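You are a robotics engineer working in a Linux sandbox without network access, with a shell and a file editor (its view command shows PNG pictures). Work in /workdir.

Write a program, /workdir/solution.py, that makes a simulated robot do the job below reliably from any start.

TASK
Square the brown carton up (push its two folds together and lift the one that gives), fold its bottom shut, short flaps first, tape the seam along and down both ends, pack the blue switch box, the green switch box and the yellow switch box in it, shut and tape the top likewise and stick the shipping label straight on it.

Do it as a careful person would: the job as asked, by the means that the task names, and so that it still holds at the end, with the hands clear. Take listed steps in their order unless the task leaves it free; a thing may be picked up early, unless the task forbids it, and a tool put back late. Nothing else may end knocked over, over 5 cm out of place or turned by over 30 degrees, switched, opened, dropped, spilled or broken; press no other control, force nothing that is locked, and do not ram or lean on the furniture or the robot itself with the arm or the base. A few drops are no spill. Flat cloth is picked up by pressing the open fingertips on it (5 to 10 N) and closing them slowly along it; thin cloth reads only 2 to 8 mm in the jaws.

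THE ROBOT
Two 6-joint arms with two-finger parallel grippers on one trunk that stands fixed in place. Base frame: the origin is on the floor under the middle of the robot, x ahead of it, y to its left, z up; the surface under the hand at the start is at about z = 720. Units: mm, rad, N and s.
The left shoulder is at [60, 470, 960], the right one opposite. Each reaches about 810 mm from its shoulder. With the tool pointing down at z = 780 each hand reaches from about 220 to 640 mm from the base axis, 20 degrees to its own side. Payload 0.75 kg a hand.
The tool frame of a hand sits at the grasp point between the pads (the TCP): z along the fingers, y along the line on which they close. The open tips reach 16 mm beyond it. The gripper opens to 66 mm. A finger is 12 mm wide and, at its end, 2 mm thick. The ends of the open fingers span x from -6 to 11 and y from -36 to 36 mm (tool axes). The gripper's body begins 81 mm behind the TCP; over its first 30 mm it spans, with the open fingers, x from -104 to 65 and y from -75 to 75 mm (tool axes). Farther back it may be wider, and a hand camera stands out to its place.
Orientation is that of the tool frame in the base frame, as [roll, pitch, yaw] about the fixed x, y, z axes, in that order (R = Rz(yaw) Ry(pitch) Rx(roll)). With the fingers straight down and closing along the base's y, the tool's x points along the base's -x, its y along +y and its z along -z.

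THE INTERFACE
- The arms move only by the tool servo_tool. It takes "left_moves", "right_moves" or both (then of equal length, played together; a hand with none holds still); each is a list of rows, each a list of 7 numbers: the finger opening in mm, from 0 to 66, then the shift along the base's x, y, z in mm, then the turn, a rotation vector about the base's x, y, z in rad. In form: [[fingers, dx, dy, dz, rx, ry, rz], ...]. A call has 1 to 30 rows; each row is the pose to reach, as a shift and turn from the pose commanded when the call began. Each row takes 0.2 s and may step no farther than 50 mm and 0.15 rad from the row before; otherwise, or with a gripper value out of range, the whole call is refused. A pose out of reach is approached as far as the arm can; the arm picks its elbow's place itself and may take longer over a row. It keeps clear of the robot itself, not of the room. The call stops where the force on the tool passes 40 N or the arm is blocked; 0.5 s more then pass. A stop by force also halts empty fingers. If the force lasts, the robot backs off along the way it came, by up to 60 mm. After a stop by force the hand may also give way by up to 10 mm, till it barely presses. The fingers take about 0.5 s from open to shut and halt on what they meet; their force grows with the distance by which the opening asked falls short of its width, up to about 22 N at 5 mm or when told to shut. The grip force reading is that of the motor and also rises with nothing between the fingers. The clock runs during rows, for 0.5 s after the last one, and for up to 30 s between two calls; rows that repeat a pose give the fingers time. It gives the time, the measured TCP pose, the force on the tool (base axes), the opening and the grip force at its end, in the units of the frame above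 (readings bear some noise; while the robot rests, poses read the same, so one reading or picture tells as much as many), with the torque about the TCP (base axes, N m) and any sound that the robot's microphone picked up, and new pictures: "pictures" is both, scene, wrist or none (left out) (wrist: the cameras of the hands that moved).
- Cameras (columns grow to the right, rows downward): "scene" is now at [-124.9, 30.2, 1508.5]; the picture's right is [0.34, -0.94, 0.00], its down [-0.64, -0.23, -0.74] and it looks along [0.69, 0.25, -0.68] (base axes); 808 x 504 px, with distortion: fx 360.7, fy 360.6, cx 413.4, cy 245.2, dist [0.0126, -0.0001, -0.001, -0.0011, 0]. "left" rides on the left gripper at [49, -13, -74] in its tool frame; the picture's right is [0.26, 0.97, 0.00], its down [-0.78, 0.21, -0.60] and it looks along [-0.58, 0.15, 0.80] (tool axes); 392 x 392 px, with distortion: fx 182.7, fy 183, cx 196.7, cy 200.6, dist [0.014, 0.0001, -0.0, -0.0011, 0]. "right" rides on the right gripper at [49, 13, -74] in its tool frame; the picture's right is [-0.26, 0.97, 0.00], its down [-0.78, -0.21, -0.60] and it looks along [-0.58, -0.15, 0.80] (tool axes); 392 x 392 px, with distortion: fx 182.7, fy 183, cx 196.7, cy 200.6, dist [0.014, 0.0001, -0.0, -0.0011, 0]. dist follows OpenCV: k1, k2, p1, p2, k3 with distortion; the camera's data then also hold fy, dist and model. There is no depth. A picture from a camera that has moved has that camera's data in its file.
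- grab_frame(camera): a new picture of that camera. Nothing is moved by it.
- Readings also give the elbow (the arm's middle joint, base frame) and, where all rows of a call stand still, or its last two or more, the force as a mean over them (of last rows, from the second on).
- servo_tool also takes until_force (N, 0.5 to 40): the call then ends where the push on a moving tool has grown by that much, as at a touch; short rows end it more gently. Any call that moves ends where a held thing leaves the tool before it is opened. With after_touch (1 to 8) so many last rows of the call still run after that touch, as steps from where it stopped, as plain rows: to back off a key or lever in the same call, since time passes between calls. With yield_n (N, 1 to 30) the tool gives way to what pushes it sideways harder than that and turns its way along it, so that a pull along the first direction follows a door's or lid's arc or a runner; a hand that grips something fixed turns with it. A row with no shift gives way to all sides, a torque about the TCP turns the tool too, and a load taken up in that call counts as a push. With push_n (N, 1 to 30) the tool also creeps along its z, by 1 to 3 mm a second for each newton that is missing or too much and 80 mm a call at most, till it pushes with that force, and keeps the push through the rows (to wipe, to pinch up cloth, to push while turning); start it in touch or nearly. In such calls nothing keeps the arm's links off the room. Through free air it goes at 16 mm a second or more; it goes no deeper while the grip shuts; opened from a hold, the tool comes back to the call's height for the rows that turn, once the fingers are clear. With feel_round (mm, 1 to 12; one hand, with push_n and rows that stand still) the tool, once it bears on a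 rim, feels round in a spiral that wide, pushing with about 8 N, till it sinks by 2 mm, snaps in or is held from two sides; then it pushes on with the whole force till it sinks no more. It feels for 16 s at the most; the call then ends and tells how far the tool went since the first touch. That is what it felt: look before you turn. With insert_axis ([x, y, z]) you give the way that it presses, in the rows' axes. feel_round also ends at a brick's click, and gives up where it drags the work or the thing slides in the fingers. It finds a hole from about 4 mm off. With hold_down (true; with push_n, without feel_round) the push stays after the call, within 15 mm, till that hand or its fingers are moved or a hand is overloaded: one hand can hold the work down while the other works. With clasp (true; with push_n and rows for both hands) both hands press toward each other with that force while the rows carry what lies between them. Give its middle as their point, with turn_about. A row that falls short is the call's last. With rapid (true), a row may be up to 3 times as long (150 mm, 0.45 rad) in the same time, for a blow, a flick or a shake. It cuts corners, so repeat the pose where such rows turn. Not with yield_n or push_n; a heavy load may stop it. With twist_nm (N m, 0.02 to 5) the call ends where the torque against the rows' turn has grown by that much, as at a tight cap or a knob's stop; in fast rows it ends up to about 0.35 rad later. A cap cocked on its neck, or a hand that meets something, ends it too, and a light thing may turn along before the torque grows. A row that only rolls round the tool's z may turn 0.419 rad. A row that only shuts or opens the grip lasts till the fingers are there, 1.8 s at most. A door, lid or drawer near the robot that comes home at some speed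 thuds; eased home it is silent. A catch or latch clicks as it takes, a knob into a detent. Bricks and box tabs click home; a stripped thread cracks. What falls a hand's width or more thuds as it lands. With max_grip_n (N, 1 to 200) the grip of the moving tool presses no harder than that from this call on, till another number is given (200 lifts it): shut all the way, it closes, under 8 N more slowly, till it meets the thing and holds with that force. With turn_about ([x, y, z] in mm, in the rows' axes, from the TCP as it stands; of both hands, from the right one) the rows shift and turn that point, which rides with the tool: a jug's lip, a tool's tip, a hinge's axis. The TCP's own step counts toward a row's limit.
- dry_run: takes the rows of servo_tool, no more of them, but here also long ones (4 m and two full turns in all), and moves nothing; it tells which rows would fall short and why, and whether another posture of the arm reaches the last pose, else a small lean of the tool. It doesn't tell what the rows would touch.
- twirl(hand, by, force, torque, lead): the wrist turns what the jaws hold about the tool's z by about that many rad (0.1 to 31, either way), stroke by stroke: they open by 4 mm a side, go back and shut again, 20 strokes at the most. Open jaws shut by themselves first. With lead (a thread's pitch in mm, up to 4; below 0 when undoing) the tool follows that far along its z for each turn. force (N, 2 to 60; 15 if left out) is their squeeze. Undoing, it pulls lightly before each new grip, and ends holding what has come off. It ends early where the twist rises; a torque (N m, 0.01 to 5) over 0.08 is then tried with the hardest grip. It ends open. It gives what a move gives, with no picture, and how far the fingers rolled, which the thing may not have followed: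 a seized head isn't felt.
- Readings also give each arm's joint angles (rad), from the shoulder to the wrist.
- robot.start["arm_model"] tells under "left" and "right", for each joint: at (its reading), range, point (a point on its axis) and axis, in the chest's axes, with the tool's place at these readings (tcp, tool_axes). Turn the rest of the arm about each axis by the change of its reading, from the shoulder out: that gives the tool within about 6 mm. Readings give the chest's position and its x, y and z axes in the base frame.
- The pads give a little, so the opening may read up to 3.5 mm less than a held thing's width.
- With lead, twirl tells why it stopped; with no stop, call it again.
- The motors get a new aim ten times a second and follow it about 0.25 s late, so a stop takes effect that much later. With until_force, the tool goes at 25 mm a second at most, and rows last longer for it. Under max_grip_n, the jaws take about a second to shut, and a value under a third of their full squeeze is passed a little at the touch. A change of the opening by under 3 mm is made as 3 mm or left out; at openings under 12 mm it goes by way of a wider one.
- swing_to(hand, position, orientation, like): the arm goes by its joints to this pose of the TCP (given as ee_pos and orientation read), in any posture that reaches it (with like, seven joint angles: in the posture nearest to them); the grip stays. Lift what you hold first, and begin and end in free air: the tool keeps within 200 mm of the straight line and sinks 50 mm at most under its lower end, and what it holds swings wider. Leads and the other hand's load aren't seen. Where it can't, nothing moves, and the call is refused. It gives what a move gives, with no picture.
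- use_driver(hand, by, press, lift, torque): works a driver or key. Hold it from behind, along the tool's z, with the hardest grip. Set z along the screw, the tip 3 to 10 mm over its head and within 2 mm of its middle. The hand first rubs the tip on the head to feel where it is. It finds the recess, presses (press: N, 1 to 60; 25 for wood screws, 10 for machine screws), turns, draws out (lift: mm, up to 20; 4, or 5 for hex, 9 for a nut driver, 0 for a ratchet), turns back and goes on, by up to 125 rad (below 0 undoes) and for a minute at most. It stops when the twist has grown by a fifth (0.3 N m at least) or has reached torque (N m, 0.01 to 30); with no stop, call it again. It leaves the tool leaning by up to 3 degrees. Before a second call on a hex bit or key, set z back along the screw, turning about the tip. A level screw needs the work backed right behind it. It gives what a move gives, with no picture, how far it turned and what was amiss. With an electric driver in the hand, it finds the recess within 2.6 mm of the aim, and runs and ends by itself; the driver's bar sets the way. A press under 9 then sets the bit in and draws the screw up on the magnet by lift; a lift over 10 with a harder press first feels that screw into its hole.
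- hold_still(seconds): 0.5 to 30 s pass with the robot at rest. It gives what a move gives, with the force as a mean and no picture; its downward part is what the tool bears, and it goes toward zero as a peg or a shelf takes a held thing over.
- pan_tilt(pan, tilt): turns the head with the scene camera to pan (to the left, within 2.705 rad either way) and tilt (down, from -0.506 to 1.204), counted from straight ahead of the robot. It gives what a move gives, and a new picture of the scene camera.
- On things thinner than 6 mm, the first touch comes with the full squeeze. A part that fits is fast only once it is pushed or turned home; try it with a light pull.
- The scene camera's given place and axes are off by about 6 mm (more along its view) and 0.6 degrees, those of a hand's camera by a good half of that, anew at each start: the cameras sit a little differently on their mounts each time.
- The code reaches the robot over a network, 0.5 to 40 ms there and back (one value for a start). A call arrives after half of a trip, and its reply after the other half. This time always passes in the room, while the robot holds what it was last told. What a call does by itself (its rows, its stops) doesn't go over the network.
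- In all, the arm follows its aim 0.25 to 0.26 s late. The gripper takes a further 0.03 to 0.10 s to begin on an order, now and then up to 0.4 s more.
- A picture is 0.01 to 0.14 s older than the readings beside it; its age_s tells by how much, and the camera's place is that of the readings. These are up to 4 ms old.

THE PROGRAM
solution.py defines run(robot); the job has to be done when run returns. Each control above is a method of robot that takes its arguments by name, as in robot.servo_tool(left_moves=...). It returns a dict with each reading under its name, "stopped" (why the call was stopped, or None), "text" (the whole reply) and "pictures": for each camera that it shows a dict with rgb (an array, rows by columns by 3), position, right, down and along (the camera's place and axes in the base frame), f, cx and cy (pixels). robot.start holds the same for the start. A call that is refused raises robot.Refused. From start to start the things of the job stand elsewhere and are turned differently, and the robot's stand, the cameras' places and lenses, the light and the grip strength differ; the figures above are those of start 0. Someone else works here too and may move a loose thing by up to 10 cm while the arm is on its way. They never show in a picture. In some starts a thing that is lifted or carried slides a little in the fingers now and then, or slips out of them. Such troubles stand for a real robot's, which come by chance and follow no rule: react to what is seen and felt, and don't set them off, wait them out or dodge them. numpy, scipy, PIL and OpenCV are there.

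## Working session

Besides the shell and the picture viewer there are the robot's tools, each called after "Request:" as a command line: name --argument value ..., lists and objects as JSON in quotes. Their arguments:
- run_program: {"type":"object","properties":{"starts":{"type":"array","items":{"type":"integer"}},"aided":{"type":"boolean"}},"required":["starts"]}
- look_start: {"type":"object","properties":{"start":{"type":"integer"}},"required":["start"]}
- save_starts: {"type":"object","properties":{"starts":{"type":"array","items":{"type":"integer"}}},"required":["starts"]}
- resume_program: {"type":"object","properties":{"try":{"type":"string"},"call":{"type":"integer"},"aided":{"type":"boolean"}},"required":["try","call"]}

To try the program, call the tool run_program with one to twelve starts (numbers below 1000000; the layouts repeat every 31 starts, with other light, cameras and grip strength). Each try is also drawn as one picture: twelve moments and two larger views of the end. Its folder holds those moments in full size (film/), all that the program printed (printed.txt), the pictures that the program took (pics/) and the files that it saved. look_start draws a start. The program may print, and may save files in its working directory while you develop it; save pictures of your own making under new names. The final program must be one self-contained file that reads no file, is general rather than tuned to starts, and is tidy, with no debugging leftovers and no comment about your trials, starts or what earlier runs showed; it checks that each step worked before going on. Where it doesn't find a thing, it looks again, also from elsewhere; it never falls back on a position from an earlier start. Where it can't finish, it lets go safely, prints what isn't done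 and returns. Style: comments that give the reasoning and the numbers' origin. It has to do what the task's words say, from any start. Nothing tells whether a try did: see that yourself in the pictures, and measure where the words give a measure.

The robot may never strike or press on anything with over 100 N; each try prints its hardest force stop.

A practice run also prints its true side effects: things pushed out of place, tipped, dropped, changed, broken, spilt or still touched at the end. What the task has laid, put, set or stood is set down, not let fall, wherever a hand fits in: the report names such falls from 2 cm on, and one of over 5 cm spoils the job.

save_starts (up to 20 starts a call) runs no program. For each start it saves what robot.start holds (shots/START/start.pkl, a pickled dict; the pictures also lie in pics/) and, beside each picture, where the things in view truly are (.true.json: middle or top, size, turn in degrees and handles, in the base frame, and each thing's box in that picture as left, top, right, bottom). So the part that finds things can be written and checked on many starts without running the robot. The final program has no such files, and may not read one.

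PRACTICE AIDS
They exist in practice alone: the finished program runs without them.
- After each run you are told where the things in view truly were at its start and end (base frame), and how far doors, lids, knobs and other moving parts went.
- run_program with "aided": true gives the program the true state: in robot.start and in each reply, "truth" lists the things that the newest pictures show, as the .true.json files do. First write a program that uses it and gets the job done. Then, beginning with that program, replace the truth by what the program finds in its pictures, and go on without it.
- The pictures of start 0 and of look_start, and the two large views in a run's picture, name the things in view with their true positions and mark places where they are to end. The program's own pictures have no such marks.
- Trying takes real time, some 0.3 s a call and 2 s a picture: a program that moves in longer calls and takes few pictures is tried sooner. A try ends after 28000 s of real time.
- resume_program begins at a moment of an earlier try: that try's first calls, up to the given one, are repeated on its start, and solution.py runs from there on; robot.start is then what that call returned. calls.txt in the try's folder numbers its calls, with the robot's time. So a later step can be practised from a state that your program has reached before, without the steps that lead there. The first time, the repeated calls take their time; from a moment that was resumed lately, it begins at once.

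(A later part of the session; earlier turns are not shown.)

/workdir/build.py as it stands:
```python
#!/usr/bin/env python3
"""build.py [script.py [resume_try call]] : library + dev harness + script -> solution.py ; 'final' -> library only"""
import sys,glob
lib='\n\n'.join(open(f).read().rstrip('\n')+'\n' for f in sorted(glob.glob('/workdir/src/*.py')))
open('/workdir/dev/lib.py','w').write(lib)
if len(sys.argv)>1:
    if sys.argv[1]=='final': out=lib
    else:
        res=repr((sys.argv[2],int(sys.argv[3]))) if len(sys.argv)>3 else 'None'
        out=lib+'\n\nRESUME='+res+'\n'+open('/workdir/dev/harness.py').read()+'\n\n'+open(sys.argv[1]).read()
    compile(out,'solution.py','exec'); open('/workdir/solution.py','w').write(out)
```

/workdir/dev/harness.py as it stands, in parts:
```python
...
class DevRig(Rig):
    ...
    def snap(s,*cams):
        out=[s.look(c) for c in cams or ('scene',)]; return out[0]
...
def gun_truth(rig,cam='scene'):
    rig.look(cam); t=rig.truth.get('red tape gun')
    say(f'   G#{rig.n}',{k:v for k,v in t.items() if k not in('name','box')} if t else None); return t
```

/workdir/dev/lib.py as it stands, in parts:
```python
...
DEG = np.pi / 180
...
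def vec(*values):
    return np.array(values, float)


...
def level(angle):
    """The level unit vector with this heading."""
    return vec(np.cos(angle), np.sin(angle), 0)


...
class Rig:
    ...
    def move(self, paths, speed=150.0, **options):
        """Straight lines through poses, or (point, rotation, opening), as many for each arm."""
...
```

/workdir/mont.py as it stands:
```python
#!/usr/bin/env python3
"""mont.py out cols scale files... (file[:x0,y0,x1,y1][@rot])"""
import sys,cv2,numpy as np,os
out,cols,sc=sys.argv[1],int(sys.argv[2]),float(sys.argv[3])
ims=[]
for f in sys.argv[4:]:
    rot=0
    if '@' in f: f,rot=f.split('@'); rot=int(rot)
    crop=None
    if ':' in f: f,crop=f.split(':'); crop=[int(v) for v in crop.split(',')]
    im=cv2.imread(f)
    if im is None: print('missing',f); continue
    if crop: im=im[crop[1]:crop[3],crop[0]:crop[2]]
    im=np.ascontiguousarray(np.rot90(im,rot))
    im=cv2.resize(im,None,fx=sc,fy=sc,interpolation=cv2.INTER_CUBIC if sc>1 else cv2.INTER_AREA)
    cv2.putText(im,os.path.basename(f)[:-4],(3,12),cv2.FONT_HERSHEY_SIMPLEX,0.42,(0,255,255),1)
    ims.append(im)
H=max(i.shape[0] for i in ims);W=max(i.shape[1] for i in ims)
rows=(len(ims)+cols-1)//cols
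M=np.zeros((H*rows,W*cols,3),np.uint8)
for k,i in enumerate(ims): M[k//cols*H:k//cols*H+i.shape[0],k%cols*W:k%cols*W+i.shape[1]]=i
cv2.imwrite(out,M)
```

View /workdir/v/a.png

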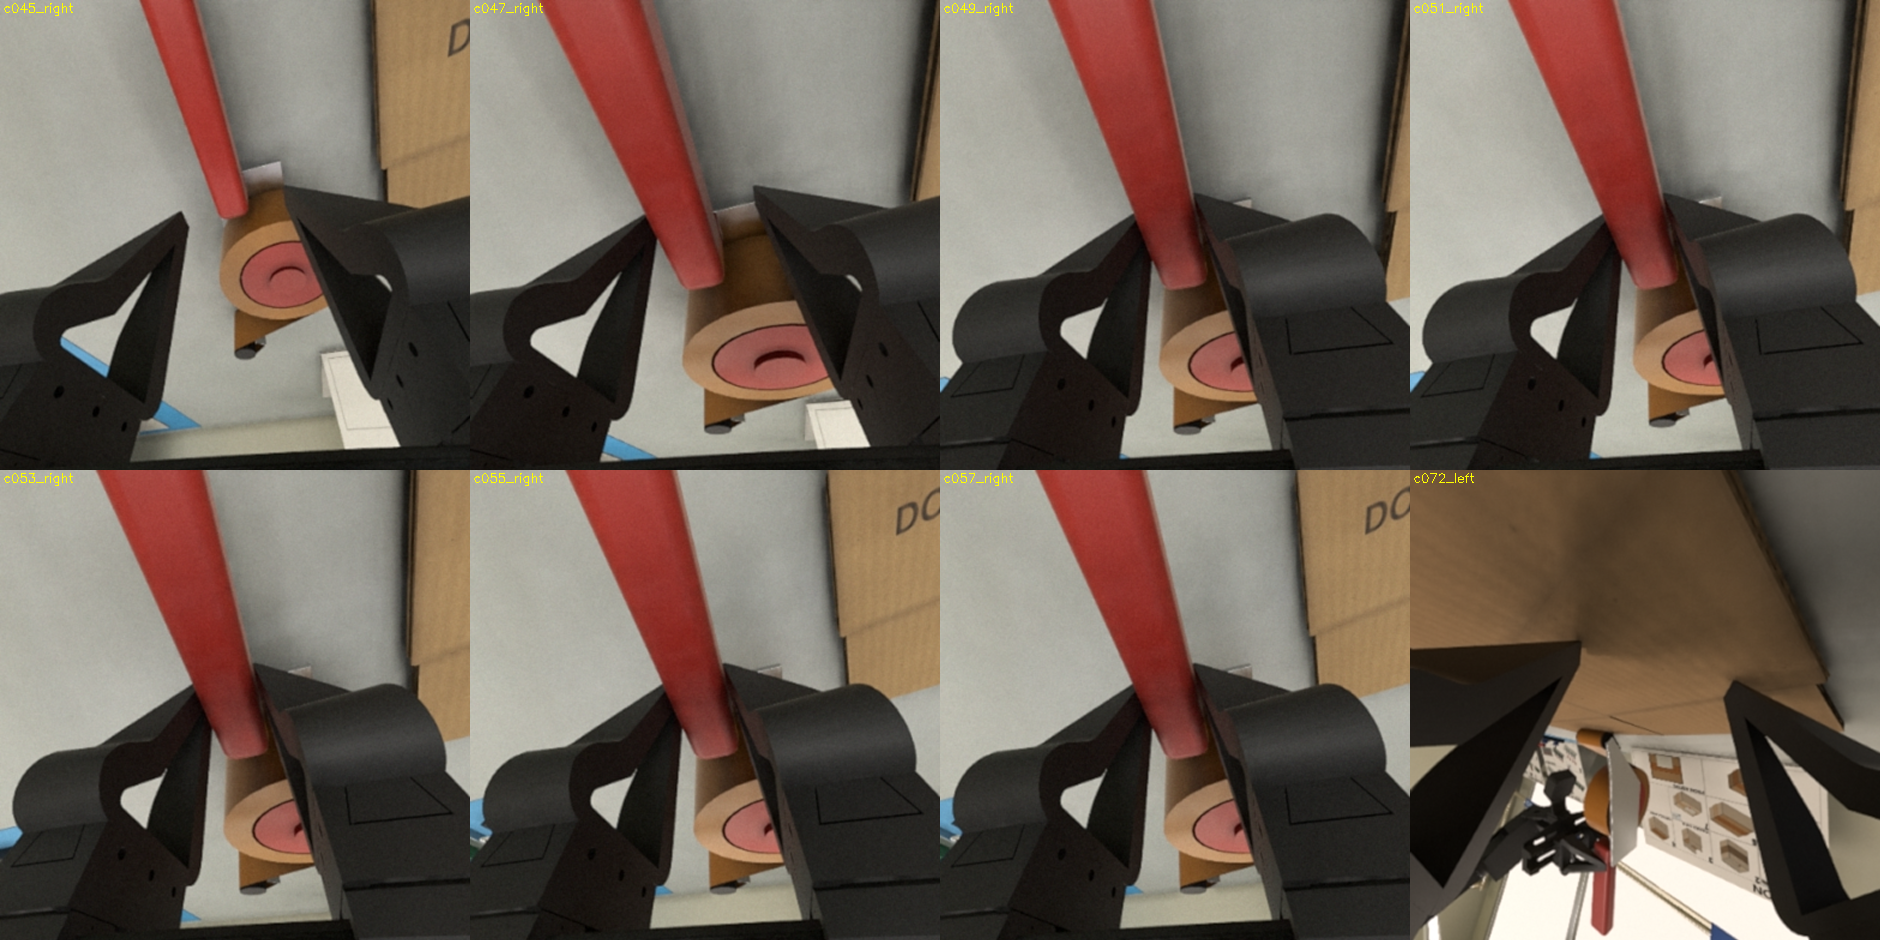

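```bash
cd /workdir; ls runs/004_start15/pics/*.png runs/005_start15/pics/*.png runs/007_start15/pics/*.png | tr '\n' ' '; python3 mont.py v/a.png 6 0.8 $(ls runs/004_start15/pics/*right.png runs/005_start15/pics/*right.png runs/005_start15/pics/*left.png| head -24)
```

```text
runs/004_start15/pics/000_left.png runs/004_start15/pics/000_right.png runs/004_start15/pics/000_scene.png runs/004_start15/pics/001_scene.png runs/004_start15/pics/003_right.png runs/004_start15/pics/003_scene.png runs/004_start15/pics/004_right.png runs/004_start15/pics/005_right.png runs/004_start15/pics/006_right.png runs/004_start15/pics/007_right.png runs/004_start15/pics/007_scene.png runs/004_start15/pics/008_right.png runs/004_start15/pics/009_right.png runs/004_start15/pics/010_right.png runs/004_start15/pics/011_right.png runs/004_start15/pics/014_right.png runs/004_start15/pics/016_left.png runs/004_start15/pics/016_scene.png runs/005_start15/pics/000_left.png runs/005_start15/pics/000_right.png runs/005_start15/pics/000_scene.png runs/005_start15/pics/001_scene.png runs/005_start15/pics/004_right.png runs/005_start15/pics/006_right.png runs/005_start15/pics/007_right.png runs/005_start15/pics/008_right.png runs/005_start15/pics/009_right.png runs/005_start15/pics/011_right.png runs/005_start15/pics/014_right.png runs/005_start15/pics/015_right.png runs/005_start15/pics/016_right.png runs/005_start15/pics/018_right.png runs/005_start15/pics/021_right.png runs/005_start15/pics/022_right.png runs/005_start15/pics/023_right.png runs/005_start15/pics/024_right.png runs/005_start15/pics/027_right.png runs/005_start15/pics/029_right.png runs/005_start15/pics/030_scene.png runs/007_start15/pics/000_left.png runs/007_start15/pics/000_right.png runs/007_start15/pics/000_scene.png runs/007_start15/pics/063_right.png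 runs/007_start15/pics/063_scene.png 
```

View /workdir/v/a.png

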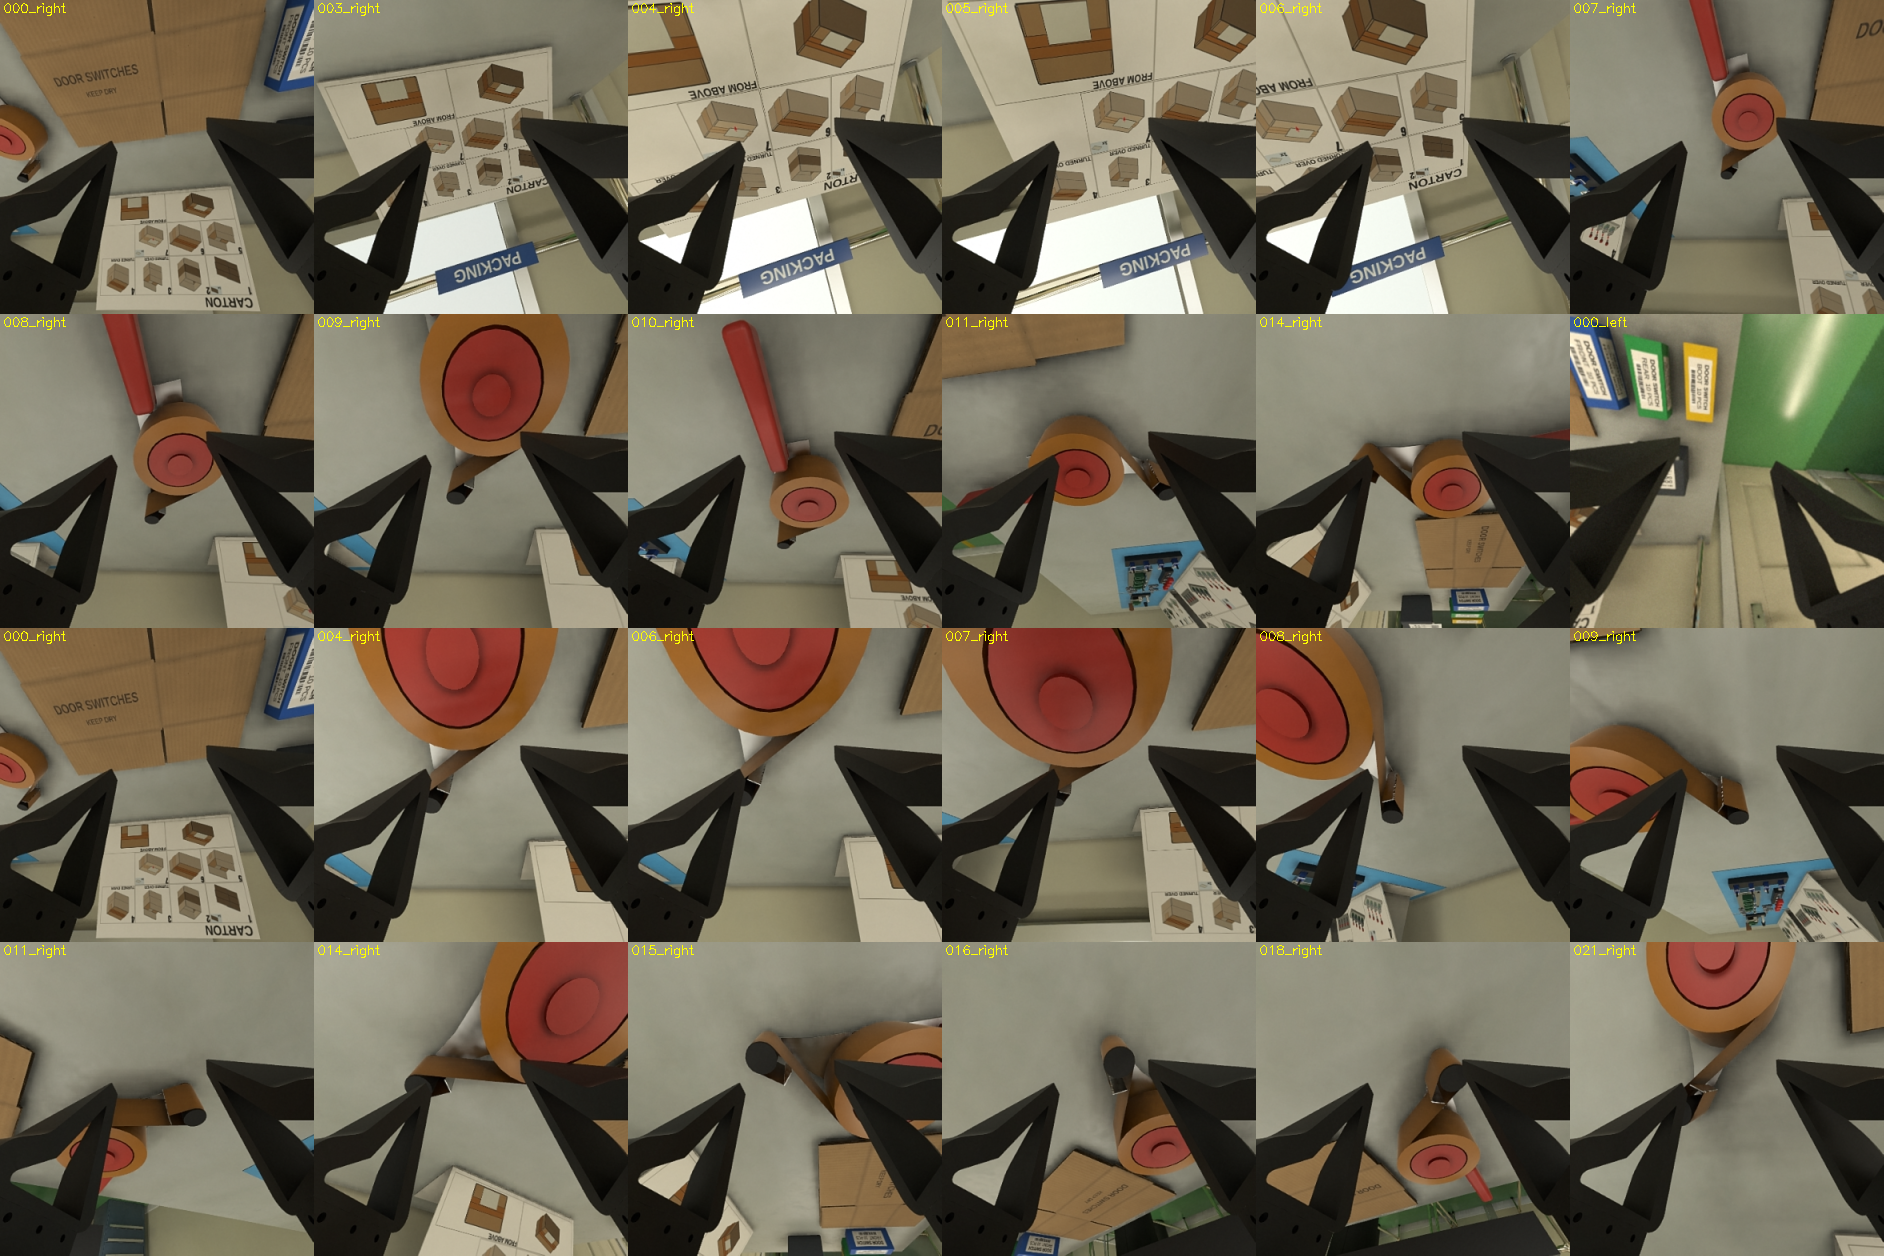

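```bash
cd /workdir; d=runs/005_start15/pics; python3 mont.py v/a.png 4 3 $d/008_right.png:90,110,240,260 $d/009_right.png:120,130,270,280 $d/011_right.png:130,120,280,270 $d/014_right.png:80,110,230,260 $d/015_right.png:130,90,280,240 $d/016_right.png:150,100,300,250 $d/018_right.png:150,110,300,260 $d/021_right.png:90,100,240,250 $d/022_right.png:90,100,240,250 $d/023_right.png:90,100,240,250 $d/024_right.png:90,100,240,250 $d/004_right.png:100,110,250,260
```

```text
(no output)
```

View /workdir/v/a.png

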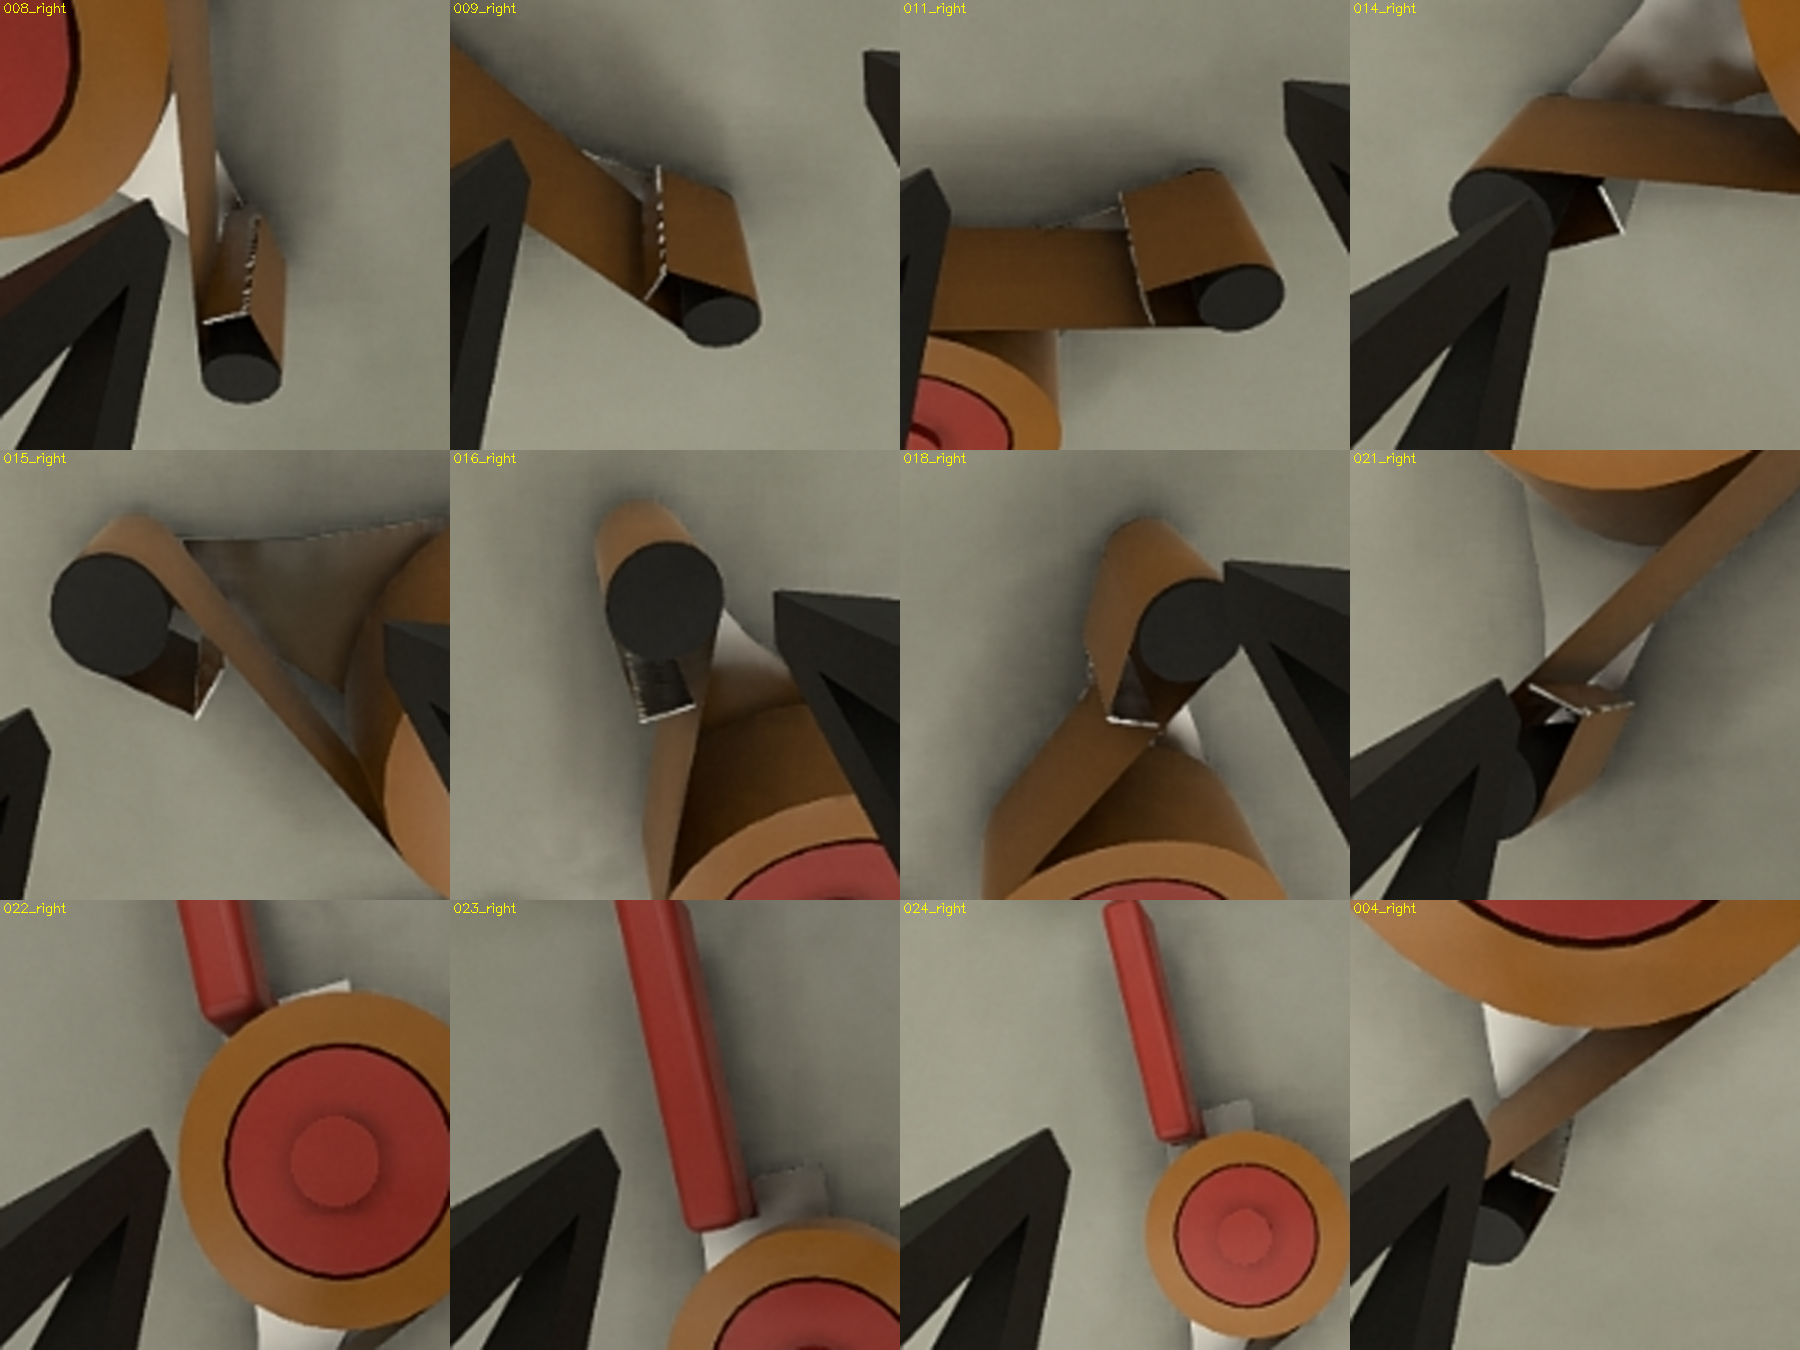

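```bash
cd /workdir; cat > dev/s4.py <<'E'
ROLLER=vec(-183.5,-37,8)
def gpose(c,t,phi):
    u=-Z*np.cos(phi*DEG)+t*np.sin(phi*DEG); w=np.cross(Z,t); R=np.column_stack([-u,np.cross(w,u),-w]); return c-R@ROLLER,R
def main(rig):
    L,A=rig.arms; t=level(170*DEG)
    c=vec(490,-230,733+12)
    for s,h in ((0,5),(0,0),(0,-4),(0,-8),(0,-8),(30,-8),(70,-8)):
        rig.move({A:[gpose(c+s*t+h*Z,t,15)]},40)
    gun_truth(rig,'right'); rig.snap('left'); rig.snap()
    rig.move({A:[gpose(c+90*t+40*Z,t,15)]},40)
    gun_truth(rig,'right'); rig.snap('left'); rig.snap()
    c=c+vec(20,-60,0)
    rig.move({A:[gpose(c+40*Z,t,-25)]},80)
    for s,h in ((0,8),(0,4),(0,0),(0,-4),(0,-8),(30,-8),(70,-8)):
        rig.move({A:[gpose(c+s*t+h*Z,t,-25)]},40)
    gun_truth(rig,'right'); rig.snap('left'); rig.snap()
    rig.move({A:[gpose(c+90*t+40*Z,t,-25)]},40)
    gun_truth(rig,'right'); rig.snap('left'); rig.snap()
E
python3 build.py dev/s4.py 019_start1 66
```

```text
(no output)
```

Request:
resume_program --try "019_start1" --call 66 --aided true

```text
start 1: the program ran to its end; ended at 112 s after 29 calls; force stops 0; side effects: ship carton left is still touched; ship gun is still touched; picture: runs/021_start1/film.png
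truly, at the start (base frame, mm): blue switch box middle [446.0, 123.0, 743.0], turned 10.0 degrees; brown carton inside top [331.0, -77.0, 803.0], turned -87.0 degrees; green switch box middle [434.0, 207.0, 743.0], turned 2.0 degrees; yellow switch box middle [428.0, 296.0, 743.0], turned 9.0 degrees; shipping label middle [609.0, 221.0, 795.0], turned -105.0 degrees; brown carton left wall middle [373.0, -44.0, 728.0], turned to 2.0 degrees (shut 90.0, open 0.0); brown carton left bottom flap middle [286.0, -49.0, 728.0], turned to 0.0 degrees (shut 90.0, open 0.0); brown carton front bottom flap middle [284.0, -80.0, 722.0], turned to 0.0 degrees (shut 90.0, open 0.0); brown carton left top flap middle [461.0, -39.0, 728.0], turned to 0.0 degrees (shut 90.0, open 0.0); brown carton front top flap middle [466.0, -69.0, 722.0], turned to 0.0 degrees (shut 90.0, open 0.0); brown carton back wall middle [385.0, -234.0, 731.0], turned to 178.0 degrees (shut 90.0, open 0.0); brown carton back bottom flap middle [293.0, -239.0, 731.0], turned to 0.0 degrees (shut 90.0, open 0.0); brown carton back top flap middle [476.0, -229.0, 731.0], turned to 0.0 degrees (shut 90.0, open 0.0); label feeder middle [634.0, 214.0, 757.0], turned -105.0 degrees
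truly, at the end (base frame, mm): brown carton middle [380.0, -83.0, 722.0], turned -87.0 degrees; blue switch box middle [446.0, 123.0, 743.0], turned 10.0 degrees; brown carton inside top [335.0, -85.0, 803.0], turned -87.0 degrees; green switch box middle [434.0, 207.0, 743.0], turned 2.0 degrees; yellow switch box middle [428.0, 296.0, 743.0], turned 9.0 degrees; shipping label middle [609.0, 221.0, 795.0], turned -105.0 degrees; brown carton left wall middle [378.0, -52.0, 728.0], turned to 2.0 degrees (shut 90.0, open 0.0); red tape gun middle [406.0, -277.0, 934.0], turned -6.0 degrees; brown carton left bottom flap middle [291.0, -57.0, 728.0], turned to 0.0 degrees (shut 90.0, open 0.0); brown carton left top flap middle [466.0, -48.0, 728.0], turned to 0.0 degrees (shut 90.0, open 0.0); brown carton front bottom flap middle [289.0, -88.0, 722.0], turned to 0.1 degrees (shut 90.0, open 0.0); brown carton front top flap middle [471.0, -77.0, 722.0], turned to 0.0 degrees (shut 90.0, open 0.0); brown carton back wall middle [389.0, -242.0, 731.0], turned to 178.0 degrees (shut 90.0, open 0.0); brown carton back bottom flap middle [298.0, -247.0, 731.0], turned to 0.0 degrees (shut 90.0, open 0.0); brown carton back top flap middle [480.0, -237.0, 731.0], turned to 0.4 degrees (shut 90.0, open 0.0); label feeder middle [634.0, 214.0, 757.0], turned -105.0 degrees
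truly, parts that move: brown carton left wall turns from 90 (shut) to 0 (open) degrees: 2 at the start, 2 to 2 on the way, 2 at the end; brown carton left bottom flap turns from 90 (shut) to 0 (open) degrees: 0 at the start, 0 to 0 on the way, 0 at the end; brown carton front bottom flap turns from 90 (shut) to 0 (open) degrees: 0 at the start, 0 to 0.1 on the way, 0.1 at the end; brown carton left top flap turns from 90 (shut) to 0 (open) degrees: 0 at the start, 0 to 0 on the way, 0 at the end; brown carton front top flap turns from 90 (shut) to 0 (open) degrees: 0 at the start, 0 to 0 on the way, 0 at the end; brown carton back wall turns from 90 (shut) to 0 (open) degrees: 178 at the start, 178 to 178 on the way, 178 at the end; brown carton back bottom flap turns from 90 (shut) to 0 (open) degrees: 0 at the start, 0 to 0 on the way, 0 at the end; brown carton back top flap turns from 90 (shut) to 0 (open) degrees: 0 at the start, 0 to 0.6 on the way, 0.4 at the end
```

```bash
cd /workdir; d=runs/021_start1; cut -c1-150 $d/log.txt; python3 mont.py v/a.png 4 1.2 $(ls $d/c*_scene.png | sed 's/$/:250,60,642,452/') $(ls $d/c*_left.png | sed 's/$/@2/') $d/c*_right.png
```

```text
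#67 t92.8 r tip[ 574.7 -237.2  918.9] e[ 0.7 -0.5 -1.2] a[0.  0.2 0.2] F[-3.2  0.7 -2.7] w21.7 
#68 t93.5 r tip[ 575.9 -237.3  918.7] e[ 1.9 -0.5  3.5] a[0.6 0.5 0.2] F[-3.1 -0.4 -0.6] w21.7 
#69 t94.2 r tip[ 577.3 -238.5  917.3] e[ 3.2 -1.8  6. ] a[ 0.9  1.  -0.3] F[-3.5 -0.2  2. ] w21.7 
#70 t95.0 r tip[ 579.  -239.2  916.9] e[ 4.8 -2.4  9.5] a[ 1.5  1.2 -0.5] F[-2.2 -0.2  4. ] w21.7 
#71 t95.7 r tip[ 579.  -239.2  916.9] e[ 4.8 -2.4  9.5] a[ 1.5  1.2 -0.5] F[-1.2 -0.5  4.2] w21.7 
#72 t97.0 r tip[ 548.1 -233.5  917.1] e[ 3.6 -1.9  9.7] a[ 1.1  0.8 -0.3] F[ 4.9 -0.8 -2. ] w21.7 
#73 t98.5 r tip[ 510.1 -227.1  916.8] e[ 4.9 -2.5  9.4] a[ 1.1  1.2 -0.6] F[ 4.   0.8 -0.5] w21.7 
   G#74 {'centre': [505.0, -238.0, 866.0], 'size': [307.0, 125.0, 58.0], 'yaw': 160.0, 'tilt': 93, 'foot_top_z': [700.0, 1032.0], 'handles': [[515.0, 
#77 t100.5 r tip[ 485.9 -220.7  957.9] e[0.5 0.4 2.8] a[ 0.1 -0.5 -0.2] F[ 3.  -0.3 -6.4] w21.7 
   G#78 {'centre': [483.0, -233.0, 906.0], 'size': [307.0, 125.0, 58.0], 'yaw': 162.0, 'tilt': 92, 'foot_top_z': [741.0, 1072.0], 'handles': [[490.0, 
#81 t103.3 r tip[ 466.6 -274.6  970.7] e[-0.4 -0.3  1.4] a[0.3 1.1 0. ] F[ 3.   0.7 -7.3] w21.7 
#82 t104.6 r tip[ 466.8 -275.3  934.9] e[-0.2 -1.  -2.2] a[0.1 1.3 0.1] F[-3.5 -0.1 -2.9] w21.7 
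#83 t105.3 r tip[ 468.6 -275.5  931.7] e[ 1.5 -1.2 -1.5] a[ 0.   1.1 -0. ] F[-2.9  0.5 -1.6] w21.7 
#84 t106.0 r tip[ 468.4 -275.4  931. ] e[ 1.4 -1.1  1.7] a[ 0.2  0.3 -0. ] F[-2.7 -0.5  0.9] w21.7 
#85 t106.8 r tip[ 468.9 -275.5  930. ] e[ 1.9 -1.2  4.7] a[ 0.4 -0.8 -0.1] F[-3.4 -0.8  3.9] w21.7 
#86 t107.5 r tip[ 469.4 -275.6  929.5] e[ 2.5 -1.2  8.1] a[ 0.5 -1.7 -0.1] F[-2.3  0.2  6. ] w21.7 
#87 t108.8 r tip[ 441.1 -270.4  929.2] e[ 3.7 -1.3  7.8] a[ 0.4 -2.1 -0.1] F[ 2.9 -0.8 -1.7] w21.7 
#88 t110.3 r tip[ 400.4 -262.5  929.7] e[ 2.4 -0.4  8.3] a[ 0.5 -2.7 -0.2] F[ 3.1 -0.6 -1.2] w21.7 
   G#89 {'centre': [430.0, -280.0, 894.0], 'size': [307.0, 125.0, 58.0], 'yaw': -5.0, 'tilt': 92, 'foot_top_z': [728.0, 1060.0], 'handles': [[372.0, -
#92 t112.3 r tip[ 378.9 -259.4  971. ] e[ 0.4 -0.7  1.8] a[ 0.   0.4 -0.3] F[ 3.2 -1.8 -6.7] w21.7 
   G#93 {'centre': [406.0, -277.0, 934.0], 'size': [307.0, 125.0, 58.0], 'yaw': -6.0, 'tilt': 92, 'foot_top_z': [768.0, 1100.0], 'handles': [[353.0, -
real time 51 cpu 1
```

View /workdir/v/a.png

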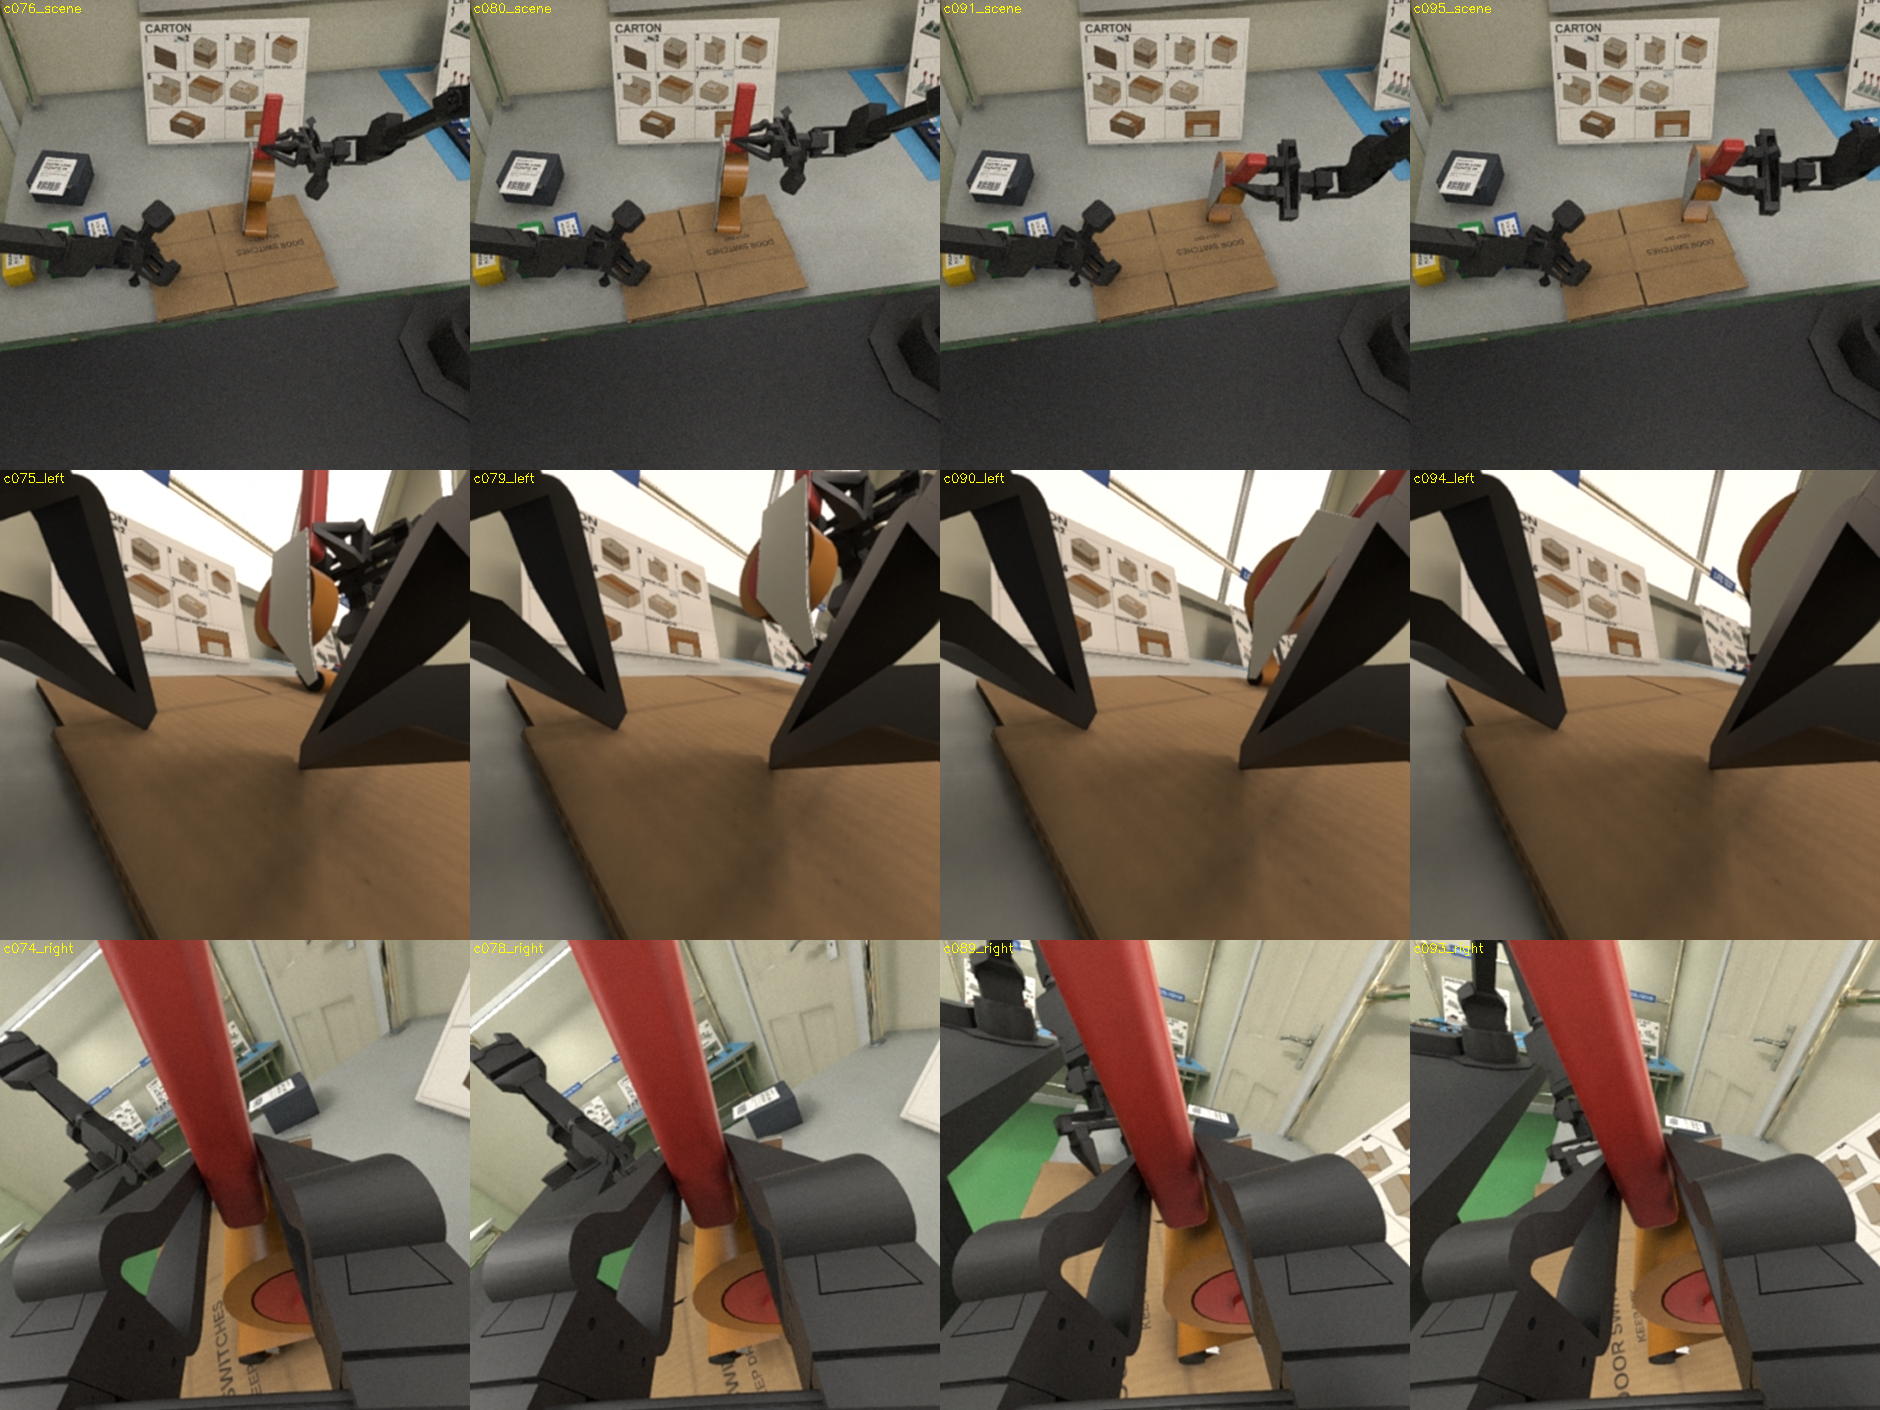

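```bash
cd /workdir; cat > dev/s4.py <<'E'
ROLLER=vec(-183.5,-37,8)
def gpose(c,t,phi):
    u=-Z*np.cos(phi*DEG)+t*np.sin(phi*DEG); w=np.cross(Z,t); R=np.column_stack([-u,np.cross(w,u),-w]); return c-R@ROLLER,R
def main(rig):
    L,A=rig.arms; t=level(170*DEG)
    c=vec(490,-230,733+12)
    rig.move({A:[gpose(c+20*Z,t,0)]},80)
    for s,h in ((0,0),(0,-10),(0,-18),(0,-26),(30,-26),(70,-26),(110,-24)):
        rig.move({A:[gpose(c+s*t+h*Z,t,0)]},40)
    gun_truth(rig,'right'); rig.snap('left'); rig.snap()
    rig.move({A:[gpose(c+130*t+40*Z,t,0)]},40)
    gun_truth(rig,'right'); rig.snap('left'); rig.snap()
E
python3 build.py dev/s4.py 019_start1 66
```

```text
(no output)
```

Request:
resume_program --try "019_start1" --call 66 --aided true

```text
start 1: the program ran to its end; ended at 104 s after 15 calls; force stops 0; side effects: ship carton left is still touched; ship gun is still touched; picture: runs/022_start1/film.png
truly, at the start (base frame, mm): blue switch box middle [446.0, 123.0, 743.0], turned 10.0 degrees; brown carton inside top [331.0, -77.0, 803.0], turned -87.0 degrees; green switch box middle [434.0, 207.0, 743.0], turned 2.0 degrees; yellow switch box middle [428.0, 296.0, 743.0], turned 9.0 degrees; shipping label middle [609.0, 221.0, 795.0], turned -105.0 degrees; brown carton left wall middle [373.0, -44.0, 728.0], turned to 2.0 degrees (shut 90.0, open 0.0); brown carton left bottom flap middle [286.0, -49.0, 728.0], turned to 0.0 degrees (shut 90.0, open 0.0); brown carton front bottom flap middle [284.0, -80.0, 722.0], turned to 0.0 degrees (shut 90.0, open 0.0); brown carton left top flap middle [461.0, -39.0, 728.0], turned to 0.0 degrees (shut 90.0, open 0.0); brown carton front top flap middle [466.0, -69.0, 722.0],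 turned to 0.0 degrees (shut 90.0, open 0.0); brown carton back wall middle [385.0, -234.0, 731.0], turned to 178.0 degrees (shut 90.0, open 0.0); brown carton back bottom flap middle [293.0, -239.0, 731.0], turned to 0.0 degrees (shut 90.0, open 0.0); brown carton back top flap middle [476.0, -229.0, 731.0], turned to 0.0 degrees (shut 90.0, open 0.0); label feeder middle [634.0, 214.0, 757.0], turned -105.0 degrees
truly, at the end (base frame, mm): brown carton middle [380.0, -82.0, 722.0], turned -87.0 degrees; blue switch box middle [446.0, 123.0, 743.0], turned 10.0 degrees; brown carton inside top [335.0, -84.0, 803.0], turned -87.0 degrees; green switch box middle [434.0, 207.0, 743.0], turned 2.0 degrees; yellow switch box middle [428.0, 296.0, 743.0], turned 9.0 degrees; shipping label middle [609.0, 221.0, 795.0], turned -105.0 degrees; brown carton left wall middle [378.0, -52.0, 728.0], turned to 2.0 degrees (shut 90.0, open 0.0); red tape gun middle [408.0, -225.0, 924.0], turned -144.0 degrees; brown carton left bottom flap middle [291.0, -57.0, 728.0], turned to 0.0 degrees (shut 90.0, open 0.0); brown carton left top flap middle [465.0, -47.0, 728.0], turned to 0.0 degrees (shut 90.0, open 0.0); brown carton front bottom flap middle [288.0, -87.0, 722.0], turned to 0.1 degrees (shut 90.0, open 0.0); brown carton front top flap middle [471.0, -77.0, 722.0], turned to 0.1 degrees (shut 90.0, open 0.0); brown carton back wall middle [388.0, -242.0, 731.0], turned to 178.0 degrees (shut 90.0, open 0.0); brown carton back bottom flap middle [297.0, -247.0, 731.0], turned to 0.0 degrees (shut 90.0, open 0.0); brown carton back top flap middle [480.0, -236.0, 731.0], turned to 0.4 degrees (shut 90.0, open 0.0); label feeder middle [634.0, 214.0, 757.0], turned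 -105.0 degrees
truly, parts that move: brown carton left wall turns from 90 (shut) to 0 (open) degrees: 2 at the start, 2 to 2 on the way, 2 at the end; brown carton left bottom flap turns from 90 (shut) to 0 (open) degrees: 0 at the start, 0 to 0 on the way, 0 at the end; brown carton front bottom flap turns from 90 (shut) to 0 (open) degrees: 0 at the start, 0 to 0.1 on the way, 0.1 at the end; brown carton left top flap turns from 90 (shut) to 0 (open) degrees: 0 at the start, 0 to 0 on the way, 0 at the end; brown carton front top flap turns from 90 (shut) to 0 (open) degrees: 0 at the start, 0 to 0.1 on the way, 0.1 at the end; brown carton back wall turns from 90 (shut) to 0 (open) degrees: 178 at the start, 178 to 178 on the way, 178 at the end; brown carton back bottom flap turns from 90 (shut) to 0 (open) degrees: 0 at the start, 0 to 0 on the way, 0 at the end; brown carton back top flap turns from 90 (shut) to 0 (open) degrees: 0 at the start, 0 to 0.6 on the way, 0.4 at the end
```

```bash
cd /workdir; d=runs/022_start1; cut -c1-150 $d/log.txt; python3 mont.py v/a.png 3 1.3 $(ls $d/c*_scene.png | sed 's/$/:250,60,642,452/') $(ls $d/c*_left.png | sed 's/$/@2/') $d/c*_right.png
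```

```text
#67 t93.4 r tip[ 527.2 -229.2  952. ] e[-0.6 -0.7  1.1] a[-0.   0.4  0.1] F[ 4.7  0.7 -7.6] w21.7 
#68 t94.5 r tip[ 528.8 -227.9  933.7] e[0.9 0.7 2.6] a[0.6 1.  0.1] F[-4.  -0.5  1.2] w21.7 
#69 t95.5 r tip[ 531.8 -229.5  932.8] e[ 3.9 -0.8 11.4] a[ 1.8  1.3 -0.2] F[-2.1 -0.3  6.8] w21.7 
#70 t96.2 r tip[ 534.3 -230.7  931.9] e[ 6.2 -2.  18.3] a[ 2.6  1.2 -0.7] F[-1.2 -0.2 13. ] w21.7 
#71 t96.9 r tip[ 537.3 -230.9  931.5] e[ 9.2 -2.1 25.6] a[ 3.5  1.2 -0.8] F[ 0.8  0.  18.1] w21.8 
#72 t98.2 r tip[ 507.6 -227.7  932.6] e[ 9.1 -4.2 26.9] a[ 2.3 -0.7 -0.9] F[3.5 0.6 9.6] w21.8 
#73 t99.7 r tip[ 469.7 -220.1  933.5] e[10.6 -3.6 27.7] a[ 2.6 -0.8 -0.9] F[ 3.7 -0.5 12.3] w21.8 
#74 t101.2 r tip[ 430.2 -212.4  933.2] e[10.4 -2.7 25.4] a[ 2.7 -0.3 -1.2] F[ 3.6  0.1 13.8] w21.8 
   G#75 {'centre': [438.0, -228.0, 885.0], 'size': [307.0, 125.0, 58.0], 'yaw': 145.0, 'tilt': 91, 'foot_top_z': [729.0, 1040.0], 'handles': [[423.0, 
#78 t103.6 r tip[ 400.6 -207.6  972.2] e[ 0.7 -1.6  1.1] a[ 0.3 -0.1 -0.3] F[ 2.8  0.3 -6.6] w21.8 
   G#79 {'centre': [408.0, -225.0, 924.0], 'size': [307.0, 125.0, 58.0], 'yaw': -144.0, 'tilt': 88, 'foot_top_z': [768.0, 1080.0], 'handles': [[394.0,
real time 25 cpu 1
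```

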